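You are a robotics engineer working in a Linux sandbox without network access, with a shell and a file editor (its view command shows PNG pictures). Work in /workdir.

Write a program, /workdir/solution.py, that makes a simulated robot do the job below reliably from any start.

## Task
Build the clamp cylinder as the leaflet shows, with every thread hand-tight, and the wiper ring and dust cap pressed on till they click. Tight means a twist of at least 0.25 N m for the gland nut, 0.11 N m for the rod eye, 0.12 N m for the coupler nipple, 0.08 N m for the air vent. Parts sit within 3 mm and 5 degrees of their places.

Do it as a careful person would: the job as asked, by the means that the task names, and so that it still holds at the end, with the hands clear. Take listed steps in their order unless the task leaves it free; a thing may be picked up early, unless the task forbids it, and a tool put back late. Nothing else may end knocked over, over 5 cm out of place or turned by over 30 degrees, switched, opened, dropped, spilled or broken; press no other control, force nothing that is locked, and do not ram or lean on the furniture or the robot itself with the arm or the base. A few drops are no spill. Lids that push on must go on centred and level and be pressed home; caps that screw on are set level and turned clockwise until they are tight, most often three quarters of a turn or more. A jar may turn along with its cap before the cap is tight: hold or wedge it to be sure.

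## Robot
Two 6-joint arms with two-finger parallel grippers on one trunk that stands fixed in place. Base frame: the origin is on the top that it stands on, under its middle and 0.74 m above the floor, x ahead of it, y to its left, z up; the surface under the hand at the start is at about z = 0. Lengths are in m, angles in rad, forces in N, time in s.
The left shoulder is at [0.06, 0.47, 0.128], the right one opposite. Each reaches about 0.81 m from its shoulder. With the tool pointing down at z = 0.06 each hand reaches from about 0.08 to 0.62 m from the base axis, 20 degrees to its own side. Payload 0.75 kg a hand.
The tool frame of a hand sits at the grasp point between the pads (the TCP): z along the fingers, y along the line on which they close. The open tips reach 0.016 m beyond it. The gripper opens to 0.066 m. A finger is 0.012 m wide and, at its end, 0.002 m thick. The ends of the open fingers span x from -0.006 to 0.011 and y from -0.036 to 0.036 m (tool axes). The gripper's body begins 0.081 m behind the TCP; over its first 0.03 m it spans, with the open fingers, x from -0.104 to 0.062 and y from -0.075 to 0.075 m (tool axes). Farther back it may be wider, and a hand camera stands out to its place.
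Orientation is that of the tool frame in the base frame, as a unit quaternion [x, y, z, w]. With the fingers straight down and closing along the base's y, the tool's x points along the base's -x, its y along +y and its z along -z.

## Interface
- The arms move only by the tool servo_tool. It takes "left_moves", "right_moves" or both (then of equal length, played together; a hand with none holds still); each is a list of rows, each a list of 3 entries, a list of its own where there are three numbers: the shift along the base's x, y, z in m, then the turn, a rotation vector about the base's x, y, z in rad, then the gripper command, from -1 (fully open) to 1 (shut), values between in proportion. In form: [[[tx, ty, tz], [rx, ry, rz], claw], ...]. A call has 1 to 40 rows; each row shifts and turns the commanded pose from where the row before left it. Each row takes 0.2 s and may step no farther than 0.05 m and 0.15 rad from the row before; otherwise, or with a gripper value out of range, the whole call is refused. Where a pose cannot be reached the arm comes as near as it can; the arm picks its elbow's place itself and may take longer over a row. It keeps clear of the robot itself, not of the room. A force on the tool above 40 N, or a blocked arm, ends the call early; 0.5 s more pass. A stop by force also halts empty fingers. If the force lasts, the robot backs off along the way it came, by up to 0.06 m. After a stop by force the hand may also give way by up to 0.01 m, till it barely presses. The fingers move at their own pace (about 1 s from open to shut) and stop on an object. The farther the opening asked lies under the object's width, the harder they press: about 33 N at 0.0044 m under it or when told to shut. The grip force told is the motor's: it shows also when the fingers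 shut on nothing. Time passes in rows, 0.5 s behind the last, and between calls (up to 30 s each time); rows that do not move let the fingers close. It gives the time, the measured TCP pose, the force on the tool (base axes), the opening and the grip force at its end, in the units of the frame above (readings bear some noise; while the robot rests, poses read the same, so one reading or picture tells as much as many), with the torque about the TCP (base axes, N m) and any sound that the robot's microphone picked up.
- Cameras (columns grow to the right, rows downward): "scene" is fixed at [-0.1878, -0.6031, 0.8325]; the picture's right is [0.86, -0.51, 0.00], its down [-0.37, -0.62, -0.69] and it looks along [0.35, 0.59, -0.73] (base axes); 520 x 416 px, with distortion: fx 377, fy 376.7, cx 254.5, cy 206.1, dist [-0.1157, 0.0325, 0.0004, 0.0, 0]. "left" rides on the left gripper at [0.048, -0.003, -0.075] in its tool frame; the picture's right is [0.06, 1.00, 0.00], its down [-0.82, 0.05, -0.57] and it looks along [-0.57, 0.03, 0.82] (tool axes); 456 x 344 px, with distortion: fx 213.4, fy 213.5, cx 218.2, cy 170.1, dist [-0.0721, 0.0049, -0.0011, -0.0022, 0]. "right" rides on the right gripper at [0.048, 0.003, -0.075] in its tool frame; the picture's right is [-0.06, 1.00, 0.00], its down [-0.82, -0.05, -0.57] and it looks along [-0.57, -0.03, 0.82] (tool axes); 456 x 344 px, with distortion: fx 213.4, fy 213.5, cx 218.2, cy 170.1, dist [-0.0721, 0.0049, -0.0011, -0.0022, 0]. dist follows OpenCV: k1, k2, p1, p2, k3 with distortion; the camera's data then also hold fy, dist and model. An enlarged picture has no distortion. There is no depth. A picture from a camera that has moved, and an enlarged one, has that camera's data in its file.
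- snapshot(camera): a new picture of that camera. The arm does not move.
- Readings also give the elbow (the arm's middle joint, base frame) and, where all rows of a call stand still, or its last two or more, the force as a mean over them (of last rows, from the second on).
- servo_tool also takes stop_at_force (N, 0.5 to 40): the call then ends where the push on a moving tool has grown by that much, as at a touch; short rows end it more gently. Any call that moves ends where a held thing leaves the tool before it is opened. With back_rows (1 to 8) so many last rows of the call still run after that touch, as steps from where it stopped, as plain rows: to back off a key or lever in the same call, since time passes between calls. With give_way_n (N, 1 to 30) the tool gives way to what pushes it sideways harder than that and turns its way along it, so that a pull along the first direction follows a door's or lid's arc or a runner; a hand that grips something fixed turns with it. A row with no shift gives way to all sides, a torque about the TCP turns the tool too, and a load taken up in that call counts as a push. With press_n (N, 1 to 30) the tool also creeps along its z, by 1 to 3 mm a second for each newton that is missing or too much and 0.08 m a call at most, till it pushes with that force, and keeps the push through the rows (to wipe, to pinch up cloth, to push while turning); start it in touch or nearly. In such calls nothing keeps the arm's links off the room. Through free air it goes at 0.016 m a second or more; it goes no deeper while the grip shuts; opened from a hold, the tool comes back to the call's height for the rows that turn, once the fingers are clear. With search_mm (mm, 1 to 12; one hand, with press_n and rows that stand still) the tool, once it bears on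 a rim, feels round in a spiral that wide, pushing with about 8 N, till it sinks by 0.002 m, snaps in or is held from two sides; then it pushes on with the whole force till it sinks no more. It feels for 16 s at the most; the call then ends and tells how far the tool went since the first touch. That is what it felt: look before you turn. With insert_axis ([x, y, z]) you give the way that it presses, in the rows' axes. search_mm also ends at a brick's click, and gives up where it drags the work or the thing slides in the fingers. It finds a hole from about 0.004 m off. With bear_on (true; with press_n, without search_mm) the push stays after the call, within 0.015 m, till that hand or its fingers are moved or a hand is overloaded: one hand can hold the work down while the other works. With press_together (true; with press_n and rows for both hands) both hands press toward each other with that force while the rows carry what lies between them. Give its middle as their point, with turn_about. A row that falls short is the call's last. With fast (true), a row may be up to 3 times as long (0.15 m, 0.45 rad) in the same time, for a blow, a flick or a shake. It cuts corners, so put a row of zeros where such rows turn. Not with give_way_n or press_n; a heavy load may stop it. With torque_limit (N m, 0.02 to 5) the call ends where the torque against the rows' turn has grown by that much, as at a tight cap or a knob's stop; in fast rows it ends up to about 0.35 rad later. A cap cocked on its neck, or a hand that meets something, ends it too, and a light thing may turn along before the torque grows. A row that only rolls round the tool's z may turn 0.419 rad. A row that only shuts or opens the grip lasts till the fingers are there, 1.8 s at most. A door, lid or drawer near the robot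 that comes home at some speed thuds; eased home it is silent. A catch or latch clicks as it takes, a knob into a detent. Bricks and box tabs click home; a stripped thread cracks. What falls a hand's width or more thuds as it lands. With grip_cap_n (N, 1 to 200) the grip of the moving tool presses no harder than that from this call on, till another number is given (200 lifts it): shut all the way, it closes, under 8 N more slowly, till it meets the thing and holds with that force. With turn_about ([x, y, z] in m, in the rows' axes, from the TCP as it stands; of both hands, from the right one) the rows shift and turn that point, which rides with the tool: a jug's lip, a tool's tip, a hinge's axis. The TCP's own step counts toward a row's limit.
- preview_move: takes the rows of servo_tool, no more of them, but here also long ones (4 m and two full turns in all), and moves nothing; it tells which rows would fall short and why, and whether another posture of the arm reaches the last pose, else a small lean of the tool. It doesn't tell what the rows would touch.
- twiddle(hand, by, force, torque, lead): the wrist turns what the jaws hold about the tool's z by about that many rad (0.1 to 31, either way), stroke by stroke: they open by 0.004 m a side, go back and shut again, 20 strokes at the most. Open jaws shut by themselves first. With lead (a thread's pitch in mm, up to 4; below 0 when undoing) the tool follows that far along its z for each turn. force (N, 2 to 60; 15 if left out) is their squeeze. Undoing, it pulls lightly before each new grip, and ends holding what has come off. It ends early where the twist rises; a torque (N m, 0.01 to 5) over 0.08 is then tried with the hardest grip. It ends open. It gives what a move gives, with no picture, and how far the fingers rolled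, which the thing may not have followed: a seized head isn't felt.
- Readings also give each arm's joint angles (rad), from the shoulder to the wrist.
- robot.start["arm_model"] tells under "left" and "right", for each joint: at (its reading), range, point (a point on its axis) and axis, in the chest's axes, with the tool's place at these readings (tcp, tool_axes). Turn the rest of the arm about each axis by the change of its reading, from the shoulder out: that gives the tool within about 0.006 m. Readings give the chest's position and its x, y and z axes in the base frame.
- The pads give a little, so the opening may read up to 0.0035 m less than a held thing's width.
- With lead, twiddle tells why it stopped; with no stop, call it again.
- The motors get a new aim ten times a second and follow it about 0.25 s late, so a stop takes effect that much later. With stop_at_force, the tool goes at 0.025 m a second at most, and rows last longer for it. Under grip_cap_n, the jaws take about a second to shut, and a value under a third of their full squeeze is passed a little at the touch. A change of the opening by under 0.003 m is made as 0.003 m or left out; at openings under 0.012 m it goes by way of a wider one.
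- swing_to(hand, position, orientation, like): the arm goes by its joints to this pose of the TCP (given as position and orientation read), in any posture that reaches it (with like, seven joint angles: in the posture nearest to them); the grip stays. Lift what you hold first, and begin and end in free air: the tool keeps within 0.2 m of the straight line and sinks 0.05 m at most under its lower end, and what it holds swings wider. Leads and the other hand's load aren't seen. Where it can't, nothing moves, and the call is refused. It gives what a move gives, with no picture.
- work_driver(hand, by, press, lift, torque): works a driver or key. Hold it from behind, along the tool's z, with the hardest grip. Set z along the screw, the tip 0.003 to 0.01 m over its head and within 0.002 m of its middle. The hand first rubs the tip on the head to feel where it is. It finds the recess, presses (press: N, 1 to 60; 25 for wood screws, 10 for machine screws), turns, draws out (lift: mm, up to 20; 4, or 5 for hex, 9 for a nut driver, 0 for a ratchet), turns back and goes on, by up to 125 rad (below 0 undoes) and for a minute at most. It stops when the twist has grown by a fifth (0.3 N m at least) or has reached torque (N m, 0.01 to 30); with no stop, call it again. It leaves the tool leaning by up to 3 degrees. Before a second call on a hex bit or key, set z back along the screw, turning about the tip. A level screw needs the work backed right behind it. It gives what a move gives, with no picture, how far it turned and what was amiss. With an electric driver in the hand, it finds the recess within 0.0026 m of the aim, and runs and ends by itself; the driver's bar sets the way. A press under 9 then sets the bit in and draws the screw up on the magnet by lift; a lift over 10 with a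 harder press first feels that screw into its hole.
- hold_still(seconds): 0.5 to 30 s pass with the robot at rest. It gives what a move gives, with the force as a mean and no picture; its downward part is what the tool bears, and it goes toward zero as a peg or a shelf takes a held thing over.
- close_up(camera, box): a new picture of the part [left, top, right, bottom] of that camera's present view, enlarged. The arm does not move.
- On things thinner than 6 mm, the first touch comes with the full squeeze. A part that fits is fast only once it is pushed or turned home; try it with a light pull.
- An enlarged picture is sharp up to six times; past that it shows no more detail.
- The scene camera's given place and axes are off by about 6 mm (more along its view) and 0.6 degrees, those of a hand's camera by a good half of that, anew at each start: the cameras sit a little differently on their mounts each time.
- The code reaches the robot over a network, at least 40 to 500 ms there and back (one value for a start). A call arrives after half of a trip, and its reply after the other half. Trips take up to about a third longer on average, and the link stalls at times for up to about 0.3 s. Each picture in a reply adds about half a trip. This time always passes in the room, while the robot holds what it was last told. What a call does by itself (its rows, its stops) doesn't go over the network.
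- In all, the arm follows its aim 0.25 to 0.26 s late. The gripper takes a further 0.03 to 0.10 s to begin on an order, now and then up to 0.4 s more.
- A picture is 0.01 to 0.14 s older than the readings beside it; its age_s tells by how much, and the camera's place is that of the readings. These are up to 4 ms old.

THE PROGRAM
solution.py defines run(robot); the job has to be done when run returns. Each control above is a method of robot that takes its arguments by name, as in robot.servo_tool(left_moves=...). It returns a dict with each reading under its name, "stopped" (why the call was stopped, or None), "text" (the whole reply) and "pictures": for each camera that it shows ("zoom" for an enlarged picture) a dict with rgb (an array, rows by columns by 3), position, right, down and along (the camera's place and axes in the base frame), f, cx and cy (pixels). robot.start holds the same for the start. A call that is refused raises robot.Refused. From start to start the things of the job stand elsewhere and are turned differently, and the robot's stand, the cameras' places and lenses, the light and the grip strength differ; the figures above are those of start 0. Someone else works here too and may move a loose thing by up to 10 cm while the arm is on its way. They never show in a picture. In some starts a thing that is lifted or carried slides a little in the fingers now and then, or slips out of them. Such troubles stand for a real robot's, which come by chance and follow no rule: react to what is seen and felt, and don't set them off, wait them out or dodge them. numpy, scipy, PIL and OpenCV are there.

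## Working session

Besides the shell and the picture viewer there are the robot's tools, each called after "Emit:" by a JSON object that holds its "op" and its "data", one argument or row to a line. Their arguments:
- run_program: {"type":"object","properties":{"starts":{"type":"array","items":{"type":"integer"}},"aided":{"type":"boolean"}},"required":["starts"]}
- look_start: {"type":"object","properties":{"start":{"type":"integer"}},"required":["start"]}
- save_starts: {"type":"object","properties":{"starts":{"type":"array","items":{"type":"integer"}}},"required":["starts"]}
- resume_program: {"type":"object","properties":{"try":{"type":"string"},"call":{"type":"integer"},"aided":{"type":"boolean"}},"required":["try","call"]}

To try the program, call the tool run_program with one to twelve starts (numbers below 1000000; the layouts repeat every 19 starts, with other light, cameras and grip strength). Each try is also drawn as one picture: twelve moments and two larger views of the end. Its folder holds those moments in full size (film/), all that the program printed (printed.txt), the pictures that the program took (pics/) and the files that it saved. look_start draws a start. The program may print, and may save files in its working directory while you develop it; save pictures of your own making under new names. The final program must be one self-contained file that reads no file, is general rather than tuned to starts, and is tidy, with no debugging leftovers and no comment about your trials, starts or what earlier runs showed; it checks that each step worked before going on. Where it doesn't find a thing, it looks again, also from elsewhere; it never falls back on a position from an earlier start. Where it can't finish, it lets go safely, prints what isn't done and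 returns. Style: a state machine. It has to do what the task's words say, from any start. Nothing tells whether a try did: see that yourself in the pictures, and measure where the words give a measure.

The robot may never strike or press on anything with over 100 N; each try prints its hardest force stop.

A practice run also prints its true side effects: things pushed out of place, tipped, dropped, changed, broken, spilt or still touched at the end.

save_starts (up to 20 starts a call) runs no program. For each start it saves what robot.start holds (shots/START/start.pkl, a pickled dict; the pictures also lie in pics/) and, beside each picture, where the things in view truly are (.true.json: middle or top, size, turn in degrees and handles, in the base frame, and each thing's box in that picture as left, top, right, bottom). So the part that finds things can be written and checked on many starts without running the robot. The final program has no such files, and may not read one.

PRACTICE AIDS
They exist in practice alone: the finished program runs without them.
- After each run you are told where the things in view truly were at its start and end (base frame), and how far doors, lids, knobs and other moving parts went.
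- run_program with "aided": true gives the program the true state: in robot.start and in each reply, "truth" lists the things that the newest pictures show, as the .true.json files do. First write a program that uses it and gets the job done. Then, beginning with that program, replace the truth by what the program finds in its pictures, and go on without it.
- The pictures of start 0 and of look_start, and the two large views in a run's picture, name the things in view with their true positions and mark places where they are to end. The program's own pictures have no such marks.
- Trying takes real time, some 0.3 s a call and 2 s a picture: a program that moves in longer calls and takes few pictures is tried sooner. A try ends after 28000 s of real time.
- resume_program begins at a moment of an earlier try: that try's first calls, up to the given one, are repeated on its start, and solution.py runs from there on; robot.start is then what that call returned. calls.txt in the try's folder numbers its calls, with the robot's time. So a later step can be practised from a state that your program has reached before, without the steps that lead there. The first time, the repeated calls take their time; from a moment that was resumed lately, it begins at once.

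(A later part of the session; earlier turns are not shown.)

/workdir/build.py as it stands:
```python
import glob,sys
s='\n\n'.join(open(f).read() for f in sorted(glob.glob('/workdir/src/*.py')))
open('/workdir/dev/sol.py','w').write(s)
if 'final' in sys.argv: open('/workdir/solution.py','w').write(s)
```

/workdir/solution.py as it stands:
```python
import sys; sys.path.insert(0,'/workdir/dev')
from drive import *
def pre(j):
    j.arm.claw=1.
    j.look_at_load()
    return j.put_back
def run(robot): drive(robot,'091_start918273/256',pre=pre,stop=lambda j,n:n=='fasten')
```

```bash
cd /workdir; head -30 runs/093*/dbg.txt | cut -c1-220; grep "==\|TROUBLE\|plan" runs/093*/dbg.txt | cut -c1-150
```

```text
   257 HELD coupler nipple False e [0.23, 0.23, 0.23, 0.22] n [275, 288] [-13.    0.   14.2] axis [996.8   0.  -80. ] change [0. 0. 0. 0. 0. 0.] of 150
== put_back coupler nipple call 257 t442 [ 143.2 -361.6   43.7] tilt 68.2
   258 t461 servo r 11  [ 129.3 -343.7   54.2] F 1 -2 2 Tz 0.07 roll -0.288 gap 24.1 29   
== set_down coupler nipple call 258 t461 [ 139.3 -342.    37.9] tilt 90.2
   259 HELD coupler nipple False e [0.21, 0.21, 0.21, 0.21] n [275, 287] [-13.    0.   14.2] axis [996.8   0.  -80. ] change [0. 0. 0. 0. 0. 0.] of 150
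   260 t478 servo r 2  [ 131.  -342.3   40.7] F 1 -1 8 Tz 0.01 roll -0.288 gap 23.8 29   
   261 t479 servo r 2  [ 132.3 -340.3   39.6] F 1 1 11 Tz -0.05 roll -0.293 gap 23.8 29  right hand out of reach, approached as far as the arm can: row 2 (row 2: the arm would meet the robot's body; short by 0.005 m and 
   262 t480 servo r 1  [ 132.3 -340.3   39.6] F 0 2 10 Tz -0.01 roll -0.293 gap 23.8 29  right hand out of reach, approached as far as the arm can: row 1 (row 1: the arm would meet the robot's body; short by 0.01 m and 0
   263 t481 servo r 1  [ 132.3 -340.3   39.6] F -0 2 10 Tz -0.04 roll -0.293 gap 23.8 29  right hand out of reach, approached as far as the arm can: row 1 (row 1: the arm would meet the robot's body; short by 0.01 m and 
     settled False [ 2.6  3.8  8.4 18.2 -8.3  0.4] -> [ 2.6  3.8  8.4 18.2 -8.3  0.4] in 2
   264 t482 servo r 1  [ 133.6 -338.3   38.2] F 2 3 10 Tz -0.02 roll -0.295 gap 23.8 29   
   265 t482 servo r 1  [ 130.8 -341.8   33.9] F 2 0 8 Tz 0.04 roll -0.295 gap 21.3 29   
   266 t483 servo r 1  [ 131.9 -340.7   32.4] F 2 1 8 Tz 0.0 roll -0.293 gap 21.0 29   
   267 t484 servo r 1  [ 132.  -340.7   32.3] F -1 -1 17 Tz 0.03 roll -0.295 gap 21.0 29   
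   268 t485 servo r 8 {'stop_at_force': 1} [ 132.1 -340.7   32.3] F -0 0 4 Tz 0.04 roll -0.295 gap 21.0 29 stopped in row 3 (right hand): the force on the tool changed by as much as was asked; the commanded pose now lies
   269 t486 servo r 2  [ 132.1 -340.7   32.3] F 0 -1 1 Tz 0.04 roll -0.295 gap 40.9 0   
   270 t488 servo r 8  [ 129.4 -340.8   71.2] F 1 -1 -4 Tz 0.05 roll -0.279 gap 40.9 0   
   zoom 271 coupler nipple q0.88 e0.36 n316 [ 129.2 -349.7   10.8] 
== choose coupler nipple call 271 t488 [ 133.3 -330.1   11. ] tilt 90.0
   plan right yaw 1.36 lean -0.3 turn 0.0 ease 0.85 gap 45.4 mounts False cpu 1.3
== pick coupler nipple call 271 t488 [ 133.3 -330.1   11. ] tilt 90.0
   272 t493 servo r 10  [ 122.  -327.3   65.1] F 1 0 3 Tz 0.08 roll -0.183 gap 45.1 0   
   zoom 273 coupler nipple q0.94 e0.40 n318 [ 128.9 -349.4   11.3] 
   274 t495 servo r 4  [ 121.4 -329.5   36.7] F 1 1 3 Tz -0.01 roll -0.175 gap 45.1 0   
   275 t496 servo r 2  [ 122.6 -328.8   27.5] F 2 0 2 Tz 0.02 roll -0.168 gap 45.1 0   
   276 t497 servo r 1  [ 122.6 -329.8   23.3] F 2 1 2 Tz 0.05 roll -0.159 gap 45.1 0   
     settled True [ 0.4  0.4  4.7 -0.7  0.3 -0.4] -> [ 0.4 -0.5  0.6 -3.5 -3.7 -2.3] in 1
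   277 t498 servo r 2 {'grip_cap_n': 200} [ 122.5 -329.8   22.7] F 3 1 1 Tz 0.06 roll -0.159 gap 24.1 29   
   278 t500 servo r 8  [ 120.5 -330.4   61.5] F -0 -0 -4 Tz -0.01 roll -0.164 gap 24.1 29   
   279 HELD coupler nipple True e [0.45, 0.44, 0.38, 0.32] n [292, 302] [-11.8  -0.1   8.1] axis [949.7  -3.7 313.1] change [  0.9  -0.2  -0.1 -11.9 -19.   -5.6] of 17
== put_back coupler nipple call 257 t442 [ 143.2 -361.6   43.7] tilt 68.2
== set_down coupler nipple call 258 t461 [ 139.3 -342.    37.9] tilt 90.2
== choose coupler nipple call 271 t488 [ 133.3 -330.1   11. ] tilt 90.0
   plan right yaw 1.36 lean -0.3 turn 0.0 ease 0.85 gap 45.4 mounts False cpu 1.3
== pick coupler nipple call 271 t488 [ 133.3 -330.1   11. ] tilt 90.0
== stop_over coupler nipple call 279 t500 [ 132.6 -331.9   50.4] tilt 91.2
== set_down coupler nipple call 280 t510 [228.8 -27.8  41.5] tilt 89.9
== choose coupler nipple call 289 t533 [227.8 -30.4  11. ] tilt 90.0
   plan left yaw -2.61 lean 0.87 turn 1.6 ease 0.70 gap 45.4 mounts False cpu 0.4
== pick coupler nipple call 289 t533 [227.8 -30.4  11. ] tilt 90.0
== stop_over coupler nipple call 299 t556 [227.1 -25.9  50.8] tilt 88.3
== set_down coupler nipple call 300 t564 [186.7 234.5  30.8] tilt 0.8
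== choose coupler nipple call 310 t573 [185.3 235.    0. ] tilt 0.0
   plan left yaw -1.58 lean 0 turn 0.0 ease 0.94 gap 42.0 mounts True cpu 0.2
== pick coupler nipple call 310 t573 [185.3 235.    0. ] tilt 0.0
== put_back coupler nipple call 318 t586 [184.7 236.2  24.1] tilt 15.3
== set_down coupler nipple call 319 t604 [186.9 231.4  28.1] tilt 1.1
!! TROUBLE set_down the coupler nipple is not where it was
== recover coupler nipple call 328 t614 
== choose coupler nipple call 330 t617 
   plan left yaw 6.31 lean 0 turn 0.0 ease 0.37 gap 60.0 mounts False cpu 17.2
== pick coupler nipple call 340 t634 [207.9 230.1  11. ] tilt 90.0
== stop_over coupler nipple call 348 t655 [206.8 233.3  48.5] tilt 90.3
== set_down coupler nipple call 349 t660 [291.1 343.6  40.2] tilt 89.6
== choose coupler nipple call 359 t671 [289.8 344.8  11. ] tilt 90.0
   plan left yaw 1.57 lean 0.87 turn 1.6 ease 0.65 gap 45.4 mounts False cpu 0.3
== pick coupler nipple call 359 t671 [289.8 344.8  11. ] tilt 90.0
== stop_over coupler nipple call 367 t684 [288.3 345.7  46.6] tilt 89.9
== set_down coupler nipple call 368 t690 [290.7 371.2  27.8] tilt 0.2
== choose coupler nipple call 378 t699 [290.1 370.8   0. ] tilt 0.0
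   plan left yaw 0.00 lean 0 turn 0.0 ease 0.97 gap 42.0 mounts True cpu 0.2
== pick coupler nipple call 378 t699 [290.1 370.8   0. ] tilt 0.0
== approach coupler nipple call 386 t711 [288.8 372.7  36.8] tilt 0.9
== insert coupler nipple call 389 t716 [128.3 158.2  71.2] tilt 0.5
== fasten coupler nipple call 394 t722 [127.4 161.   49.2] tilt 0.0
```

```bash
cd /workdir; python3 build.py final; cp solution.py dev/final_094.py; rm -rf dev/src_094; cp -r src dev/src_094; awk 'length>110' solution.py; wc -l solution.py; python3 -m pyflakes solution.py 2>&1 | head; python3 -c "import solution; print('ok')"; head -60 solution.py
```

```text
2209 solution.py
python3.13: No module named pyflakes
ok
"""Builds the clamp cylinder with two arms, guided by their hand cameras.

The parts are found by colour and measured by fitting their edges.  The same
measurements calibrate the arms.  A state machine then mounts part after part
in the leaflet's order and checks each step before it goes on.
"""
import functools
import itertools

import cv2
import numpy as np
from scipy.spatial import ConvexHull
from scipy.spatial.transform import Rotation

MM = 1e-3
PI = np.pi
X, Y, Z = np.eye(3)
norm = np.linalg.norm


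# ---------------------------------------------------------------- poses

def rot(vector):
    """The rotation matrix of a rotation vector."""
    return cv2.Rodrigues(np.array(vector, float))[0]


def rotvec(matrix):
    """The rotation vector of a rotation matrix."""
    m = matrix
    v = np.array([m[2, 1] - m[1, 2], m[0, 2] - m[2, 0], m[1, 0] - m[0, 1]]) / 2
    sin, cos = norm(v), (m[0, 0] + m[1, 1] + m[2, 2] - 1) / 2
    if cos < -0.99:
        return Rotation.from_matrix(m[:3, :3]).as_rotvec()
    return v * np.arctan2(sin, cos) / sin if sin > 1e-12 else v


def frame(position=(0, 0, 0), rotation=np.eye(3)):
    pose = np.eye(4)
    pose[:3, :3], pose[:3, 3] = rotation, position
    return pose


def spin(angle):
    return frame(rotation=rot(Z * angle))


def inverse(pose):
    return frame(-pose[:3, :3].T @ pose[:3, 3], pose[:3, :3].T)


def carry(pose, points):
    """Points of a frame, given in the frame that its pose refers to."""
    return np.asarray(points) @ pose[:3, :3].T + pose[:3, 3]


def nudged(pose, step):
    """The pose shifted by step[:3] and turned about its origin by step[3:]."""
    return frame(pose[:3, 3] + step[:3], rot(step[3:]) @ pose[:3, :3])
```

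Emit:
{"op": "run_program", "data": {
  "starts": [6000,6001,6002,6003,6004,6005,6006,6007,6008,6009,6010,6011]
}}

```text
start 6000: the program ran to its end; ended at 1547 s after 867 calls; force stops 0; side effects: none; picture: runs/094_start6000/film.png
truly, at the start (base frame, m): cylinder body middle [0.255, -0.035, 0.056], turned -158.0 degrees; piston rod middle [0.115, 0.022, 0.08], turned 133.0 degrees; stop tube middle [0.142, 0.358, 0.015], turned 16.0 degrees; return spring middle [0.091, 0.275, 0.027], turned 54.0 degrees; guide bush middle [0.25, 0.284, 0.011], turned 13.0 degrees; rod seal middle [0.007, 0.193, 0.004], turned -66.0 degrees; coupler nipple middle [0.284, -0.276, 0.011], turned -150.0 degrees; air vent middle [0.113, -0.05, 0.009], turned 156.0 degrees; dust cap middle [0.017, -0.259, 0.011], turned -166.0 degrees; gland nut middle [0.352, -0.264, 0.02], turned -15.0 degrees; wiper ring middle [0.17, -0.289, 0.006], turned -153.0 degrees; rod eye middle [0.354, -0.414, 0.011], turned 63.0 degrees; leaflet middle [0.494, 0.232, 0.133], turned -89.0 degrees; fitting holder middle [0.1, -0.225, 0.01], turned -90.0 degrees
truly, at the end (base frame, m): cylinder body middle [0.255, -0.036, 0.056], turned -159.0 degrees; piston rod middle [0.267, -0.032, 0.104], turned 100.0 degrees; stop tube middle [0.267, -0.032, 0.059], turned -112.0 degrees; return spring middle [0.267, -0.031, 0.071], turned -95.0 degrees; rod seal middle [0.267, -0.032, 0.124], turned -89.0 degrees; coupler nipple middle [0.197, -0.058, 0.063], turned 44.0 degrees; air vent middle [0.322, -0.011, 0.095], turned 104.0 degrees; dust cap middle [0.197, -0.058, 0.076], turned 165.0 degrees; gland nut middle [0.266, -0.032, 0.119], turned 170.0 degrees;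 wiper ring middle [0.266, -0.032, 0.139], turned -93.0 degrees; rod eye middle [0.267, -0.032, 0.195], turned 22.0 degrees; leaflet middle [0.494, 0.232, 0.133], turned -89.0 degrees; fitting holder middle [0.1, -0.225, 0.01], turned -90.0 degrees
The cylinder is built.

start 6001: the program ran to its end; ended at 1403 s after 794 calls; force stops 0; side effects: none; picture: runs/094_start6001/film.png
truly, at the start (base frame, m): cylinder body middle [0.204, 0.225, 0.056], turned 91.0 degrees; piston rod middle [0.068, 0.28, 0.08], turned -121.0 degrees; stop tube middle [0.058, 0.072, 0.015], turned 32.0 degrees; return spring middle [0.263, 0.403, 0.027], turned 37.0 degrees; guide bush middle [0.339, 0.229, 0.011], turned -172.0 degrees; rod seal middle [0.086, 0.179, 0.004], turned -53.0 degrees; coupler nipple middle [0.166, -0.37, 0.011], turned -94.0 degrees; air vent middle [0.277, -0.068, 0.009], turned -30.0 degrees; dust cap middle [0.382, -0.137, 0.011], turned -15.0 degrees; gland nut middle [0.174, 0.065, 0.02], turned 116.0 degrees; wiper ring middle [0.004, -0.19, 0.006], turned -59.0 degrees; rod eye middle [0.34, 0.038, 0.011], turned -67.0 degrees; leaflet middle [0.501, 0.219, 0.133], turned -94.0 degrees
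truly, at the end (base frame, m): cylinder body middle [0.202, 0.229, 0.056], turned 90.0 degrees; piston rod middle [0.203, 0.217, 0.104], turned -104.0 degrees; rod seal middle [0.202, 0.217, 0.124], turned -63.0 degrees; air vent middle [0.203, 0.158, 0.095], turned -75.0 degrees; dust cap middle [0.202, 0.292, 0.076], turned 54.0 degrees; gland nut middle [0.202, 0.218, 0.119], turned -65.0 degrees; wiper ring middle [0.202, 0.218, 0.139], turned -21.0 degrees; rod eye middle [0.203, 0.217, 0.195], turned -89.0 degrees; leaflet middle [0.501, 0.219, 0.133], turned -94.0 degrees
stop_over: stopped in row 4 (right hand): the held thing left the tool; the commanded pose is now the measured one
The cylinder is built.

start 6002: the program ran to its end; ended at 1472 s after 938 calls; force stops 0; side effects: none; picture: runs/094_start6002/film.png
truly, at the start (base frame, m): cylinder body middle [0.31, -0.066, 0.056], turned 100.0 degrees; piston rod middle [0.124, 0.03, 0.08], turned 48.0 degrees; stop tube middle [0.265, 0.103, 0.015], turned 126.0 degrees; return spring middle [-0.002, 0.279, 0.027], turned 39.0 degrees; guide bush middle [0.237, 0.358, 0.011], turned -159.0 degrees; rod seal middle [0.321, 0.335, 0.004], turned -10.0 degrees; coupler nipple middle [0.193, 0.061, 0.011], turned -53.0 degrees; air vent middle [0.223, -0.058, 0.009], turned 91.0 degrees; dust cap middle [0.16, -0.387, 0.011], turned 19.0 degrees; gland nut middle [0.182, -0.288, 0.02], turned 175.0 degrees; wiper ring middle [0.432, -0.269, 0.006], turned -3.0 degrees; rod eye middle [0.134, -0.099, 0.011], turned 143.0 degrees; leaflet middle [0.487, 0.192, 0.133], turned -91.0 degrees; fitting holder middle [0.1, -0.225, 0.01], turned -90.0 degrees
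truly, at the end (base frame, m): cylinder body middle [0.309, -0.067, 0.056], turned 99.0 degrees; piston rod middle [0.311, -0.078, 0.104], turned -90.0 degrees; stop tube middle [0.31, -0.078, 0.059], turned -30.0 degrees; return spring middle [0.31, -0.079, 0.071], turned -67.0 degrees; coupler nipple middle [0.299, -0.005, 0.063], turned -150.0 degrees; air vent middle [0.32, -0.137, 0.095], turned 28.0 degrees; dust cap middle [0.299, -0.005, 0.076], turned -87.0 degrees; gland nut middle [0.311, -0.078, 0.119], turned -15.0 degrees; wiper ring middle [0.311, -0.078, 0.139], turned 40.0 degrees; rod eye middle [0.311, -0.078, 0.195], turned -80.0 degrees; leaflet middle [0.487, 0.192, 0.133], turned -91.0 degrees; fitting holder middle [0.1, -0.225, 0.01], turned -90.0 degrees
pick: stopped in row 6 (left hand): the held thing left the tool; the commanded pose is now the measured one
The cylinder is built.

start 6003: the program ran to its end; ended at 1354 s after 843 calls; force stops 0; side effects: none; picture: runs/094_start6003/film.png
truly, at the start (base frame, m): cylinder body middle [0.237, -0.069, 0.056], turned -25.0 degrees; piston rod middle [0.085, 0.034, 0.08], turned 169.0 degrees; stop tube middle [0.286, 0.18, 0.015], turned -157.0 degrees; return spring middle [0.303, 0.082, 0.027], turned 64.0 degrees; guide bush middle [0.219, 0.198, 0.011], turned -122.0 degrees; rod seal middle [0.179, 0.105, 0.004], turned -89.0 degrees; coupler nipple middle [0.232, 0.107, 0.011], turned -32.0 degrees; air vent middle [0.255, -0.388, 0.009], turned 174.0 degrees; dust cap middle [0.338, -0.187, 0.011], turned 115.0 degrees; gland nut middle [0.145, -0.355, 0.02], turned 26.0 degrees; wiper ring middle [0.09, -0.068, 0.006], turned -103.0 degrees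; rod eye middle [0.219, -0.215, 0.011], turned 35.0 degrees; leaflet middle [0.483, 0.087, 0.133], turned -80.0 degrees; fitting holder middle [0.1, -0.225, 0.01], turned -90.0 degrees
truly, at the end (base frame, m): cylinder body middle [0.234, -0.073, 0.056], turned -26.0 degrees; piston rod middle [0.223, -0.068, 0.104], turned 113.0 degrees; stop tube middle [0.223, -0.068, 0.059], turned 73.0 degrees; return spring middle [0.222, -0.068, 0.071], turned -42.0 degrees; guide bush middle [0.223, -0.068, 0.109], turned -168.0 degrees; rod seal middle [0.223, -0.067, 0.124], turned -147.0 degrees; coupler nipple middle [0.29, -0.101, 0.063], turned 101.0 degrees; air vent middle [0.17, -0.041, 0.095], turned 177.0 degrees; dust cap middle [0.29, -0.101, 0.076], turned 129.0 degrees; gland nut middle [0.223, -0.068, 0.119], turned -171.0 degrees; wiper ring middle [0.223, -0.068, 0.139], turned 150.0 degrees; rod eye middle [0.223, -0.068, 0.195], turned 155.0 degrees; fitting holder middle [0.1, -0.225, 0.01], turned -90.0 degrees
pick: the stop tube is not where it was
The cylinder is built.

start 6004: the program ran to its end; ended at 1688 s after 830 calls; force stops 0; side effects: none; picture: runs/094_start6004/film.png
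truly, at the start (base frame, m): cylinder body middle [0.146, 0.085, 0.056], turned 169.0 degrees; piston rod middle [0.275, 0.22, 0.08], turned 23.0 degrees; stop tube middle [0.133, 0.175, 0.015], turned 11.0 degrees; return spring middle [0.21, 0.484, 0.027], turned 54.0 degrees; guide bush middle [0.249, 0.354, 0.011], turned -60.0 degrees; rod seal middle [-0.016, 0.342, 0.004], turned 60.0 degrees; coupler nipple middle [0.317, -0.318, 0.011], turned 7.0 degrees; air vent middle [0.004, -0.335, 0.009], turned -106.0 degrees; dust cap middle [0.288, -0.42, 0.011], turned 97.0 degrees; gland nut middle [0.314, -0.064, 0.02], turned 106.0 degrees; wiper ring middle [0.204, -0.043, 0.006], turned 122.0 degrees; rod eye middle [0.039, -0.128, 0.011], turned -89.0 degrees; leaflet middle [0.489, 0.137, 0.133], turned -97.0 degrees; fitting holder middle [0.1, -0.225, 0.01], turned -90.0 degrees
truly, at the end (base frame, m): cylinder body middle [0.147, 0.085, 0.056], turned 169.0 degrees; piston rod middle [0.158, 0.083, 0.104], turned -107.0 degrees; stop tube middle [0.158, 0.083, 0.059], turned 55.0 degrees; rod seal middle [0.158, 0.083, 0.124], turned 4.0 degrees; coupler nipple middle [0.085, 0.097, 0.063], turned 74.0 degrees; air vent middle [0.217, 0.072, 0.095], turned 30.0 degrees; dust cap middle [0.085, 0.097, 0.076], turned -136.0 degrees; gland nut middle [0.158, 0.083, 0.119], turned -7.0 degrees; wiper ring middle [0.158, 0.083, 0.139], turned 121.0 degrees; rod eye middle [0.158, 0.083, 0.195], turned -10.0 degrees; leaflet middle [0.489, 0.137, 0.133], turned -97.0 degrees; fitting holder middle [0.1, -0.225, 0.01], turned -90.0 degrees
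pick: the dust cap is not where it was
The cylinder is built.

start 6005: the program ran to its end; ended at 1806 s after 1092 calls; force stops 0; side effects: none; picture: runs/094_start6005/film.png
truly, at the start (base frame, m): cylinder body middle [0.425, -0.159, 0.056], turned 62.0 degrees; piston rod middle [0.196, 0.27, 0.08], turned 32.0 degrees; stop tube middle [0.181, -0.031, 0.015], turned -26.0 degrees; return spring middle [0.019, 0.154, 0.027], turned 31.0 degrees; guide bush middle [0.278, 0.397, 0.011], turned 74.0 degrees; rod seal middle [0.078, 0.144, 0.004], turned -89.0 degrees; coupler nipple middle [0.251, 0.066, 0.011], turned 114.0 degrees; air vent middle [0.139, -0.128, 0.009], turned 122.0 degrees; dust cap middle [0.177, -0.309, 0.011], turned -146.0 degrees; gland nut middle [0.239, -0.109, 0.02], turned 86.0 degrees; wiper ring middle [0.206, -0.437, 0.006], turned -74.0 degrees; rod eye middle [0.02, -0.19, 0.011], turned 79.0 degrees; leaflet middle [0.471, 0.235, 0.133], turned -89.0 degrees; fitting holder middle [0.1, -0.225, 0.01], turned -90.0 degrees
truly, at the end (base frame, m): cylinder body middle [0.427, -0.157, 0.056], turned 61.0 degrees; piston rod middle [0.421, -0.167, 0.104], turned 173.0 degrees; guide bush middle [0.421, -0.166, 0.109], turned -1.0 degrees; coupler nipple middle [0.457, -0.102, 0.063], turned -151.0 degrees; air vent middle [0.393, -0.219, 0.095], turned 74.0 degrees; dust cap middle [0.457, -0.102, 0.076], turned -177.0 degrees; gland nut middle [0.421, -0.167, 0.119], turned -137.0 degrees; wiper ring middle [0.421, -0.167, 0.139], turned -45.0 degrees; rod eye middle [0.421, -0.167, 0.195], turned -116.0 degrees; leaflet middle [0.471, 0.235, 0.133], turned -89.0 degrees; fitting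 holder middle [0.1, -0.225, 0.01], turned -90.0 degrees
pick: the air vent is not where it was
The cylinder is built.

start 6006: the program ran to its end; ended at 1435 s after 906 calls; force stops 0; side effects: none; picture: runs/094_start6006/film.png
truly, at the start (base frame, m): cylinder body middle [0.125, -0.046, 0.056], turned -103.0 degrees; piston rod middle [0.064, 0.305, 0.08], turned -123.0 degrees; stop tube middle [0.289, 0.328, 0.015], turned -139.0 degrees; return spring middle [0.208, 0.27, 0.027], turned -102.0 degrees; guide bush middle [0.316, 0.149, 0.011], turned 169.0 degrees; rod seal middle [0.219, 0.007, 0.004], turned 9.0 degrees; coupler nipple middle [0.318, -0.021, 0.011], turned -120.0 degrees; air vent middle [0.211, -0.284, 0.009], turned -71.0 degrees; dust cap middle [0.101, -0.336, 0.011], turned -80.0 degrees; gland nut middle [0.386, -0.252, 0.02], turned 179.0 degrees; wiper ring middle [0.255, -0.088, 0.006], turned -62.0 degrees; rod eye middle [0.021, -0.238, 0.011], turned 21.0 degrees; leaflet middle [0.507, 0.202, 0.133], turned -88.0 degrees; fitting holder middle [0.1, -0.225, 0.01], turned -90.0 degrees
truly, at the end (base frame, m): cylinder body middle [0.124, -0.053, 0.056], turned -104.0 degrees; piston rod middle [0.126, -0.042, 0.104], turned -123.0 degrees; return spring middle [0.127, -0.042, 0.071], turned 105.0 degrees; guide bush middle [0.127, -0.041, 0.109], turned 134.0 degrees; rod seal middle [0.126, -0.041, 0.124], turned -110.0 degrees; coupler nipple middle [0.108, -0.114, 0.063], turned -180.0 degrees; air vent middle [0.141, 0.016, 0.095], turned 180.0 degrees; dust cap middle [0.108, -0.114, 0.076], turned -35.0 degrees; gland nut middle [0.127, -0.042, 0.119], turned 18.0 degrees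; wiper ring middle [0.127, -0.042, 0.139], turned -46.0 degrees; rod eye middle [0.126, -0.042, 0.195], turned 75.0 degrees; leaflet middle [0.507, 0.202, 0.133], turned -88.0 degrees; fitting holder middle [0.1, -0.225, 0.01], turned -90.0 degrees
pick: the dust cap is not where it was
stop_over: stopped in row 6 (left hand): the held thing left the tool; the commanded pose is now the measured one
set_down: stopped in row 1 (right hand): the held thing left the tool; the commanded pose is now the measured one
approach: stopped in row 6 (right hand): the held thing left the tool; the commanded pose is now the measured one
The cylinder is built.

start 6007: the program ran to its end; ended at 1492 s after 902 calls; force stops 0; side effects: none; picture: runs/094_start6007/film.png
truly, at the start (base frame, m): cylinder body middle [0.12, 0.099, 0.056], turned 79.0 degrees; piston rod middle [0.248, 0.113, 0.08], turned -116.0 degrees; stop tube middle [0.254, 0.195, 0.015], turned 157.0 degrees; return spring middle [0.199, 0.318, 0.027], turned 142.0 degrees; guide bush middle [0.286, 0.46, 0.011], turned 23.0 degrees; coupler nipple middle [0.11, -0.309, 0.011], turned -35.0 degrees; air vent middle [0.252, 0.038, 0.009], turned 62.0 degrees; dust cap middle [0.226, -0.218, 0.011], turned 9.0 degrees; gland nut middle [0.148, -0.065, 0.02], turned -61.0 degrees; wiper ring middle [0.263, -0.118, 0.006], turned 118.0 degrees; rod eye middle [-0.002, -0.296, 0.011], turned 94.0 degrees; leaflet middle [0.47, 0.273, 0.133], turned -89.0 degrees; fitting holder middle [0.1, -0.225, 0.01], turned -90.0 degrees
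truly, at the end (base frame, m): cylinder body middle [0.12, 0.102, 0.056], turned 77.0 degrees; piston rod middle [0.117, 0.091, 0.104], turned 48.0 degrees; rod seal middle [0.117, 0.091, 0.124], turned -67.0 degrees; coupler nipple middle [0.134, 0.163, 0.063], turned -61.0 degrees; air vent middle [0.104, 0.032, 0.095], turned 148.0 degrees; dust cap middle [0.134, 0.163, 0.076], turned -37.0 degrees; gland nut middle [0.117, 0.091, 0.119], turned 100.0 degrees; wiper ring middle [0.117, 0.091, 0.139], turned 120.0 degrees; rod eye middle [0.117, 0.091, 0.195], turned -103.0 degrees; leaflet middle [0.47, 0.273, 0.133], turned -89.0 degrees; fitting holder middle [0.1, -0.225, 0.01], turned -90.0 degrees
pick: the wiper ring is not where it was
The cylinder is built.

start 6008: the program ran to its end; ended at 1341 s after 808 calls; force stops 0; side effects: none; picture: runs/094_start6008/film.png
truly, at the start (base frame, m): cylinder body middle [0.048, 0.177, 0.056], turned -81.0 degrees; piston rod middle [0.307, 0.1, 0.08], turned -133.0 degrees; stop tube middle [0.226, 0.18, 0.015], turned -12.0 degrees; return spring middle [0.244, 0.312, 0.027], turned 4.0 degrees; guide bush middle [0.148, 0.28, 0.011], turned 10.0 degrees; rod seal middle [0.185, -0.028, 0.004], turned 64.0 degrees; coupler nipple middle [0.194, -0.444, 0.011], turned -144.0 degrees; air vent middle [0.233, -0.074, 0.009], turned -91.0 degrees; dust cap middle [0.324, -0.259, 0.011], turned -84.0 degrees; gland nut middle [0.273, -0.002, 0.02], turned -167.0 degrees; wiper ring middle [0.388, -0.315, 0.006], turned -151.0 degrees; rod eye middle [0.13, -0.345, 0.011], turned -103.0 degrees; leaflet middle [0.484, 0.212, 0.133], turned -86.0 degrees; fitting holder middle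 [0.1, -0.225, 0.01], turned -90.0 degrees
truly, at the end (base frame, m): cylinder body middle [0.051, 0.185, 0.056], turned -81.0 degrees; piston rod middle [0.05, 0.197, 0.104], turned 39.0 degrees; stop tube middle [0.05, 0.196, 0.059], turned 158.0 degrees; return spring middle [0.051, 0.196, 0.071], turned 162.0 degrees; guide bush middle [0.05, 0.196, 0.109], turned -5.0 degrees; rod seal middle [0.05, 0.197, 0.124], turned -126.0 degrees; coupler nipple middle [0.061, 0.123, 0.063], turned -44.0 degrees; air vent middle [0.04, 0.256, 0.095], turned -44.0 degrees; dust cap middle [0.061, 0.123, 0.076], turned -69.0 degrees; gland nut middle [0.049, 0.196, 0.119], turned -44.0 degrees; wiper ring middle [0.049, 0.196, 0.139], turned -76.0 degrees; rod eye middle [0.05, 0.197, 0.195], turned -82.0 degrees; leaflet middle [0.484, 0.212, 0.133], turned -86.0 degrees; fitting holder middle [0.1, -0.225, 0.01], turned -90.0 degrees
The cylinder is built.

start 6009: the program ran to its end; ended at 1583 s after 1084 calls; force stops 0; side effects: none; picture: runs/094_start6009/film.png
truly, at the start (base frame, m): cylinder body middle [0.011, 0.162, 0.056], turned 91.0 degrees; piston rod middle [0.141, -0.067, 0.08], turned 33.0 degrees; stop tube middle [0.246, 0.298, 0.015], turned 112.0 degrees; return spring middle [0.114, 0.132, 0.027], turned -107.0 degrees; guide bush middle [0.259, 0.187, 0.011], turned 72.0 degrees; rod seal middle [0.191, 0.067, 0.004], turned 56.0 degrees; coupler nipple middle [0.267, -0.365, 0.011], turned 153.0 degrees; air vent middle [0.207, -0.365, 0.009], turned -77.0 degrees; dust cap middle [0.206, -0.08, 0.011], turned -141.0 degrees; gland nut middle [0.304, -0.148, 0.02], turned 95.0 degrees; wiper ring middle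 [0.015, -0.226, 0.006], turned 162.0 degrees; rod eye middle [0.22, -0.225, 0.011], turned 90.0 degrees; leaflet middle [0.479, 0.089, 0.133], turned -97.0 degrees; fitting holder middle [0.1, -0.225, 0.01], turned -90.0 degrees
truly, at the end (base frame, m): cylinder body middle [0.012, 0.167, 0.056], turned 89.0 degrees; piston rod middle [0.012, 0.156, 0.104], turned -109.0 degrees; return spring middle [0.013, 0.155, 0.071], turned 86.0 degrees; rod seal middle [0.012, 0.156, 0.124], turned -101.0 degrees; air vent middle [0.011, 0.095, 0.095], turned 11.0 degrees; dust cap middle [0.013, 0.229, 0.076], turned 153.0 degrees; gland nut middle [0.012, 0.155, 0.119], turned -121.0 degrees; wiper ring middle [0.012, 0.155, 0.139], turned 148.0 degrees; rod eye middle [0.012, 0.156, 0.195], turned -92.0 degrees; fitting holder middle [0.1, -0.225, 0.01], turned -90.0 degrees
The cylinder is built.

start 6010: the program ran to its end; ended at 1570 s after 848 calls; force stops 0; side effects: none; picture: runs/094_start6010/film.png
truly, at the start (base frame, m): cylinder body middle [0.274, -0.076, 0.056], turned 122.0 degrees; piston rod middle [0.043, 0.328, 0.08], turned -54.0 degrees; stop tube middle [0.085, 0.16, 0.015], turned 82.0 degrees; return spring middle [0.153, 0.185, 0.027], turned -119.0 degrees; guide bush middle [0.23, 0.213, 0.011], turned 89.0 degrees; rod seal middle [0.15, 0.071, 0.004], turned -134.0 degrees; coupler nipple middle [0.137, -0.262, 0.012], turned -179.0 degrees; air vent middle [0.132, 0.013, 0.009], turned -70.0 degrees; dust cap middle [0.073, -0.156, 0.011], turned -160.0 degrees; gland nut middle [0.193, -0.345, 0.02], turned 13.0 degrees; rod eye middle [0.258, -0.244, 0.011], turned 11.0 degrees; fitting holder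 middle [0.099, -0.258, 0.01], turned -90.0 degrees; leaflet middle [0.478, 0.107, 0.133], turned -88.0 degrees
truly, at the end (base frame, m): cylinder body middle [0.272, -0.076, 0.056], turned 124.0 degrees; piston rod middle [0.278, -0.086, 0.104], turned -25.0 degrees; stop tube middle [0.279, -0.086, 0.059], turned -84.0 degrees; return spring middle [0.278, -0.086, 0.071], turned 51.0 degrees; guide bush middle [0.279, -0.086, 0.109], turned 44.0 degrees; rod seal middle [0.278, -0.086, 0.124], turned 104.0 degrees; air vent middle [0.312, -0.136, 0.095], turned 106.0 degrees; dust cap middle [0.238, -0.024, 0.076], turned -162.0 degrees; gland nut middle [0.279, -0.086, 0.119], turned -162.0 degrees; wiper ring middle [0.279, -0.086, 0.139], turned 45.0 degrees; rod eye middle [0.279, -0.086, 0.195], turned -56.0 degrees; fitting holder middle [0.096, -0.258, 0.01], turned -90.0 degrees
The cylinder is built.

start 6011: the program ran to its end; ended at 1455 s after 863 calls; force stops 0; side effects: none; picture: runs/094_start6011/film.png
truly, at the start (base frame, m): cylinder body middle [0.186, -0.061, 0.056], turned -104.0 degrees; piston rod middle [0.272, 0.357, 0.08], turned 119.0 degrees; stop tube middle [0.16, 0.339, 0.015], turned 101.0 degrees; return spring middle [0.1, 0.261, 0.027], turned 24.0 degrees; guide bush middle [0.265, 0.161, 0.011], turned 42.0 degrees; rod seal middle [0.133, 0.094, 0.004], turned -10.0 degrees; coupler nipple middle [0.252, -0.191, 0.011], turned -166.0 degrees; air vent middle [0.214, -0.215, 0.009], turned 73.0 degrees; dust cap middle [0.085, -0.054, 0.011], turned -147.0 degrees; gland nut middle [0.292, -0.079, 0.02], turned -81.0 degrees; wiper ring middle [0.131, -0.334, 0.006], turned -141.0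 degrees; rod eye middle [0.004, -0.151, 0.011], turned -95.0 degrees; leaflet middle [0.498, 0.169, 0.133], turned -94.0 degrees; fitting holder middle [0.1, -0.225, 0.01], turned -90.0 degrees
truly, at the end (base frame, m): cylinder body middle [0.185, -0.065, 0.056], turned -104.0 degrees; piston rod middle [0.187, -0.054, 0.104], turned -104.0 degrees; return spring middle [0.187, -0.053, 0.071], turned 46.0 degrees; rod seal middle [0.187, -0.054, 0.124], turned 172.0 degrees; coupler nipple middle [0.17, -0.126, 0.063], turned 120.0 degrees; air vent middle [0.202, 0.004, 0.095], turned 121.0 degrees; dust cap middle [0.17, -0.126, 0.076], turned 93.0 degrees; gland nut middle [0.187, -0.054, 0.119], turned 132.0 degrees; wiper ring middle [0.187, -0.054, 0.139], turned -122.0 degrees; rod eye middle [0.187, -0.054, 0.195], turned 76.0 degrees; leaflet middle [0.498, 0.169, 0.133], turned -94.0 degrees; fitting holder middle [0.1, -0.225, 0.01], turned -90.0 degrees
The cylinder is built.
```

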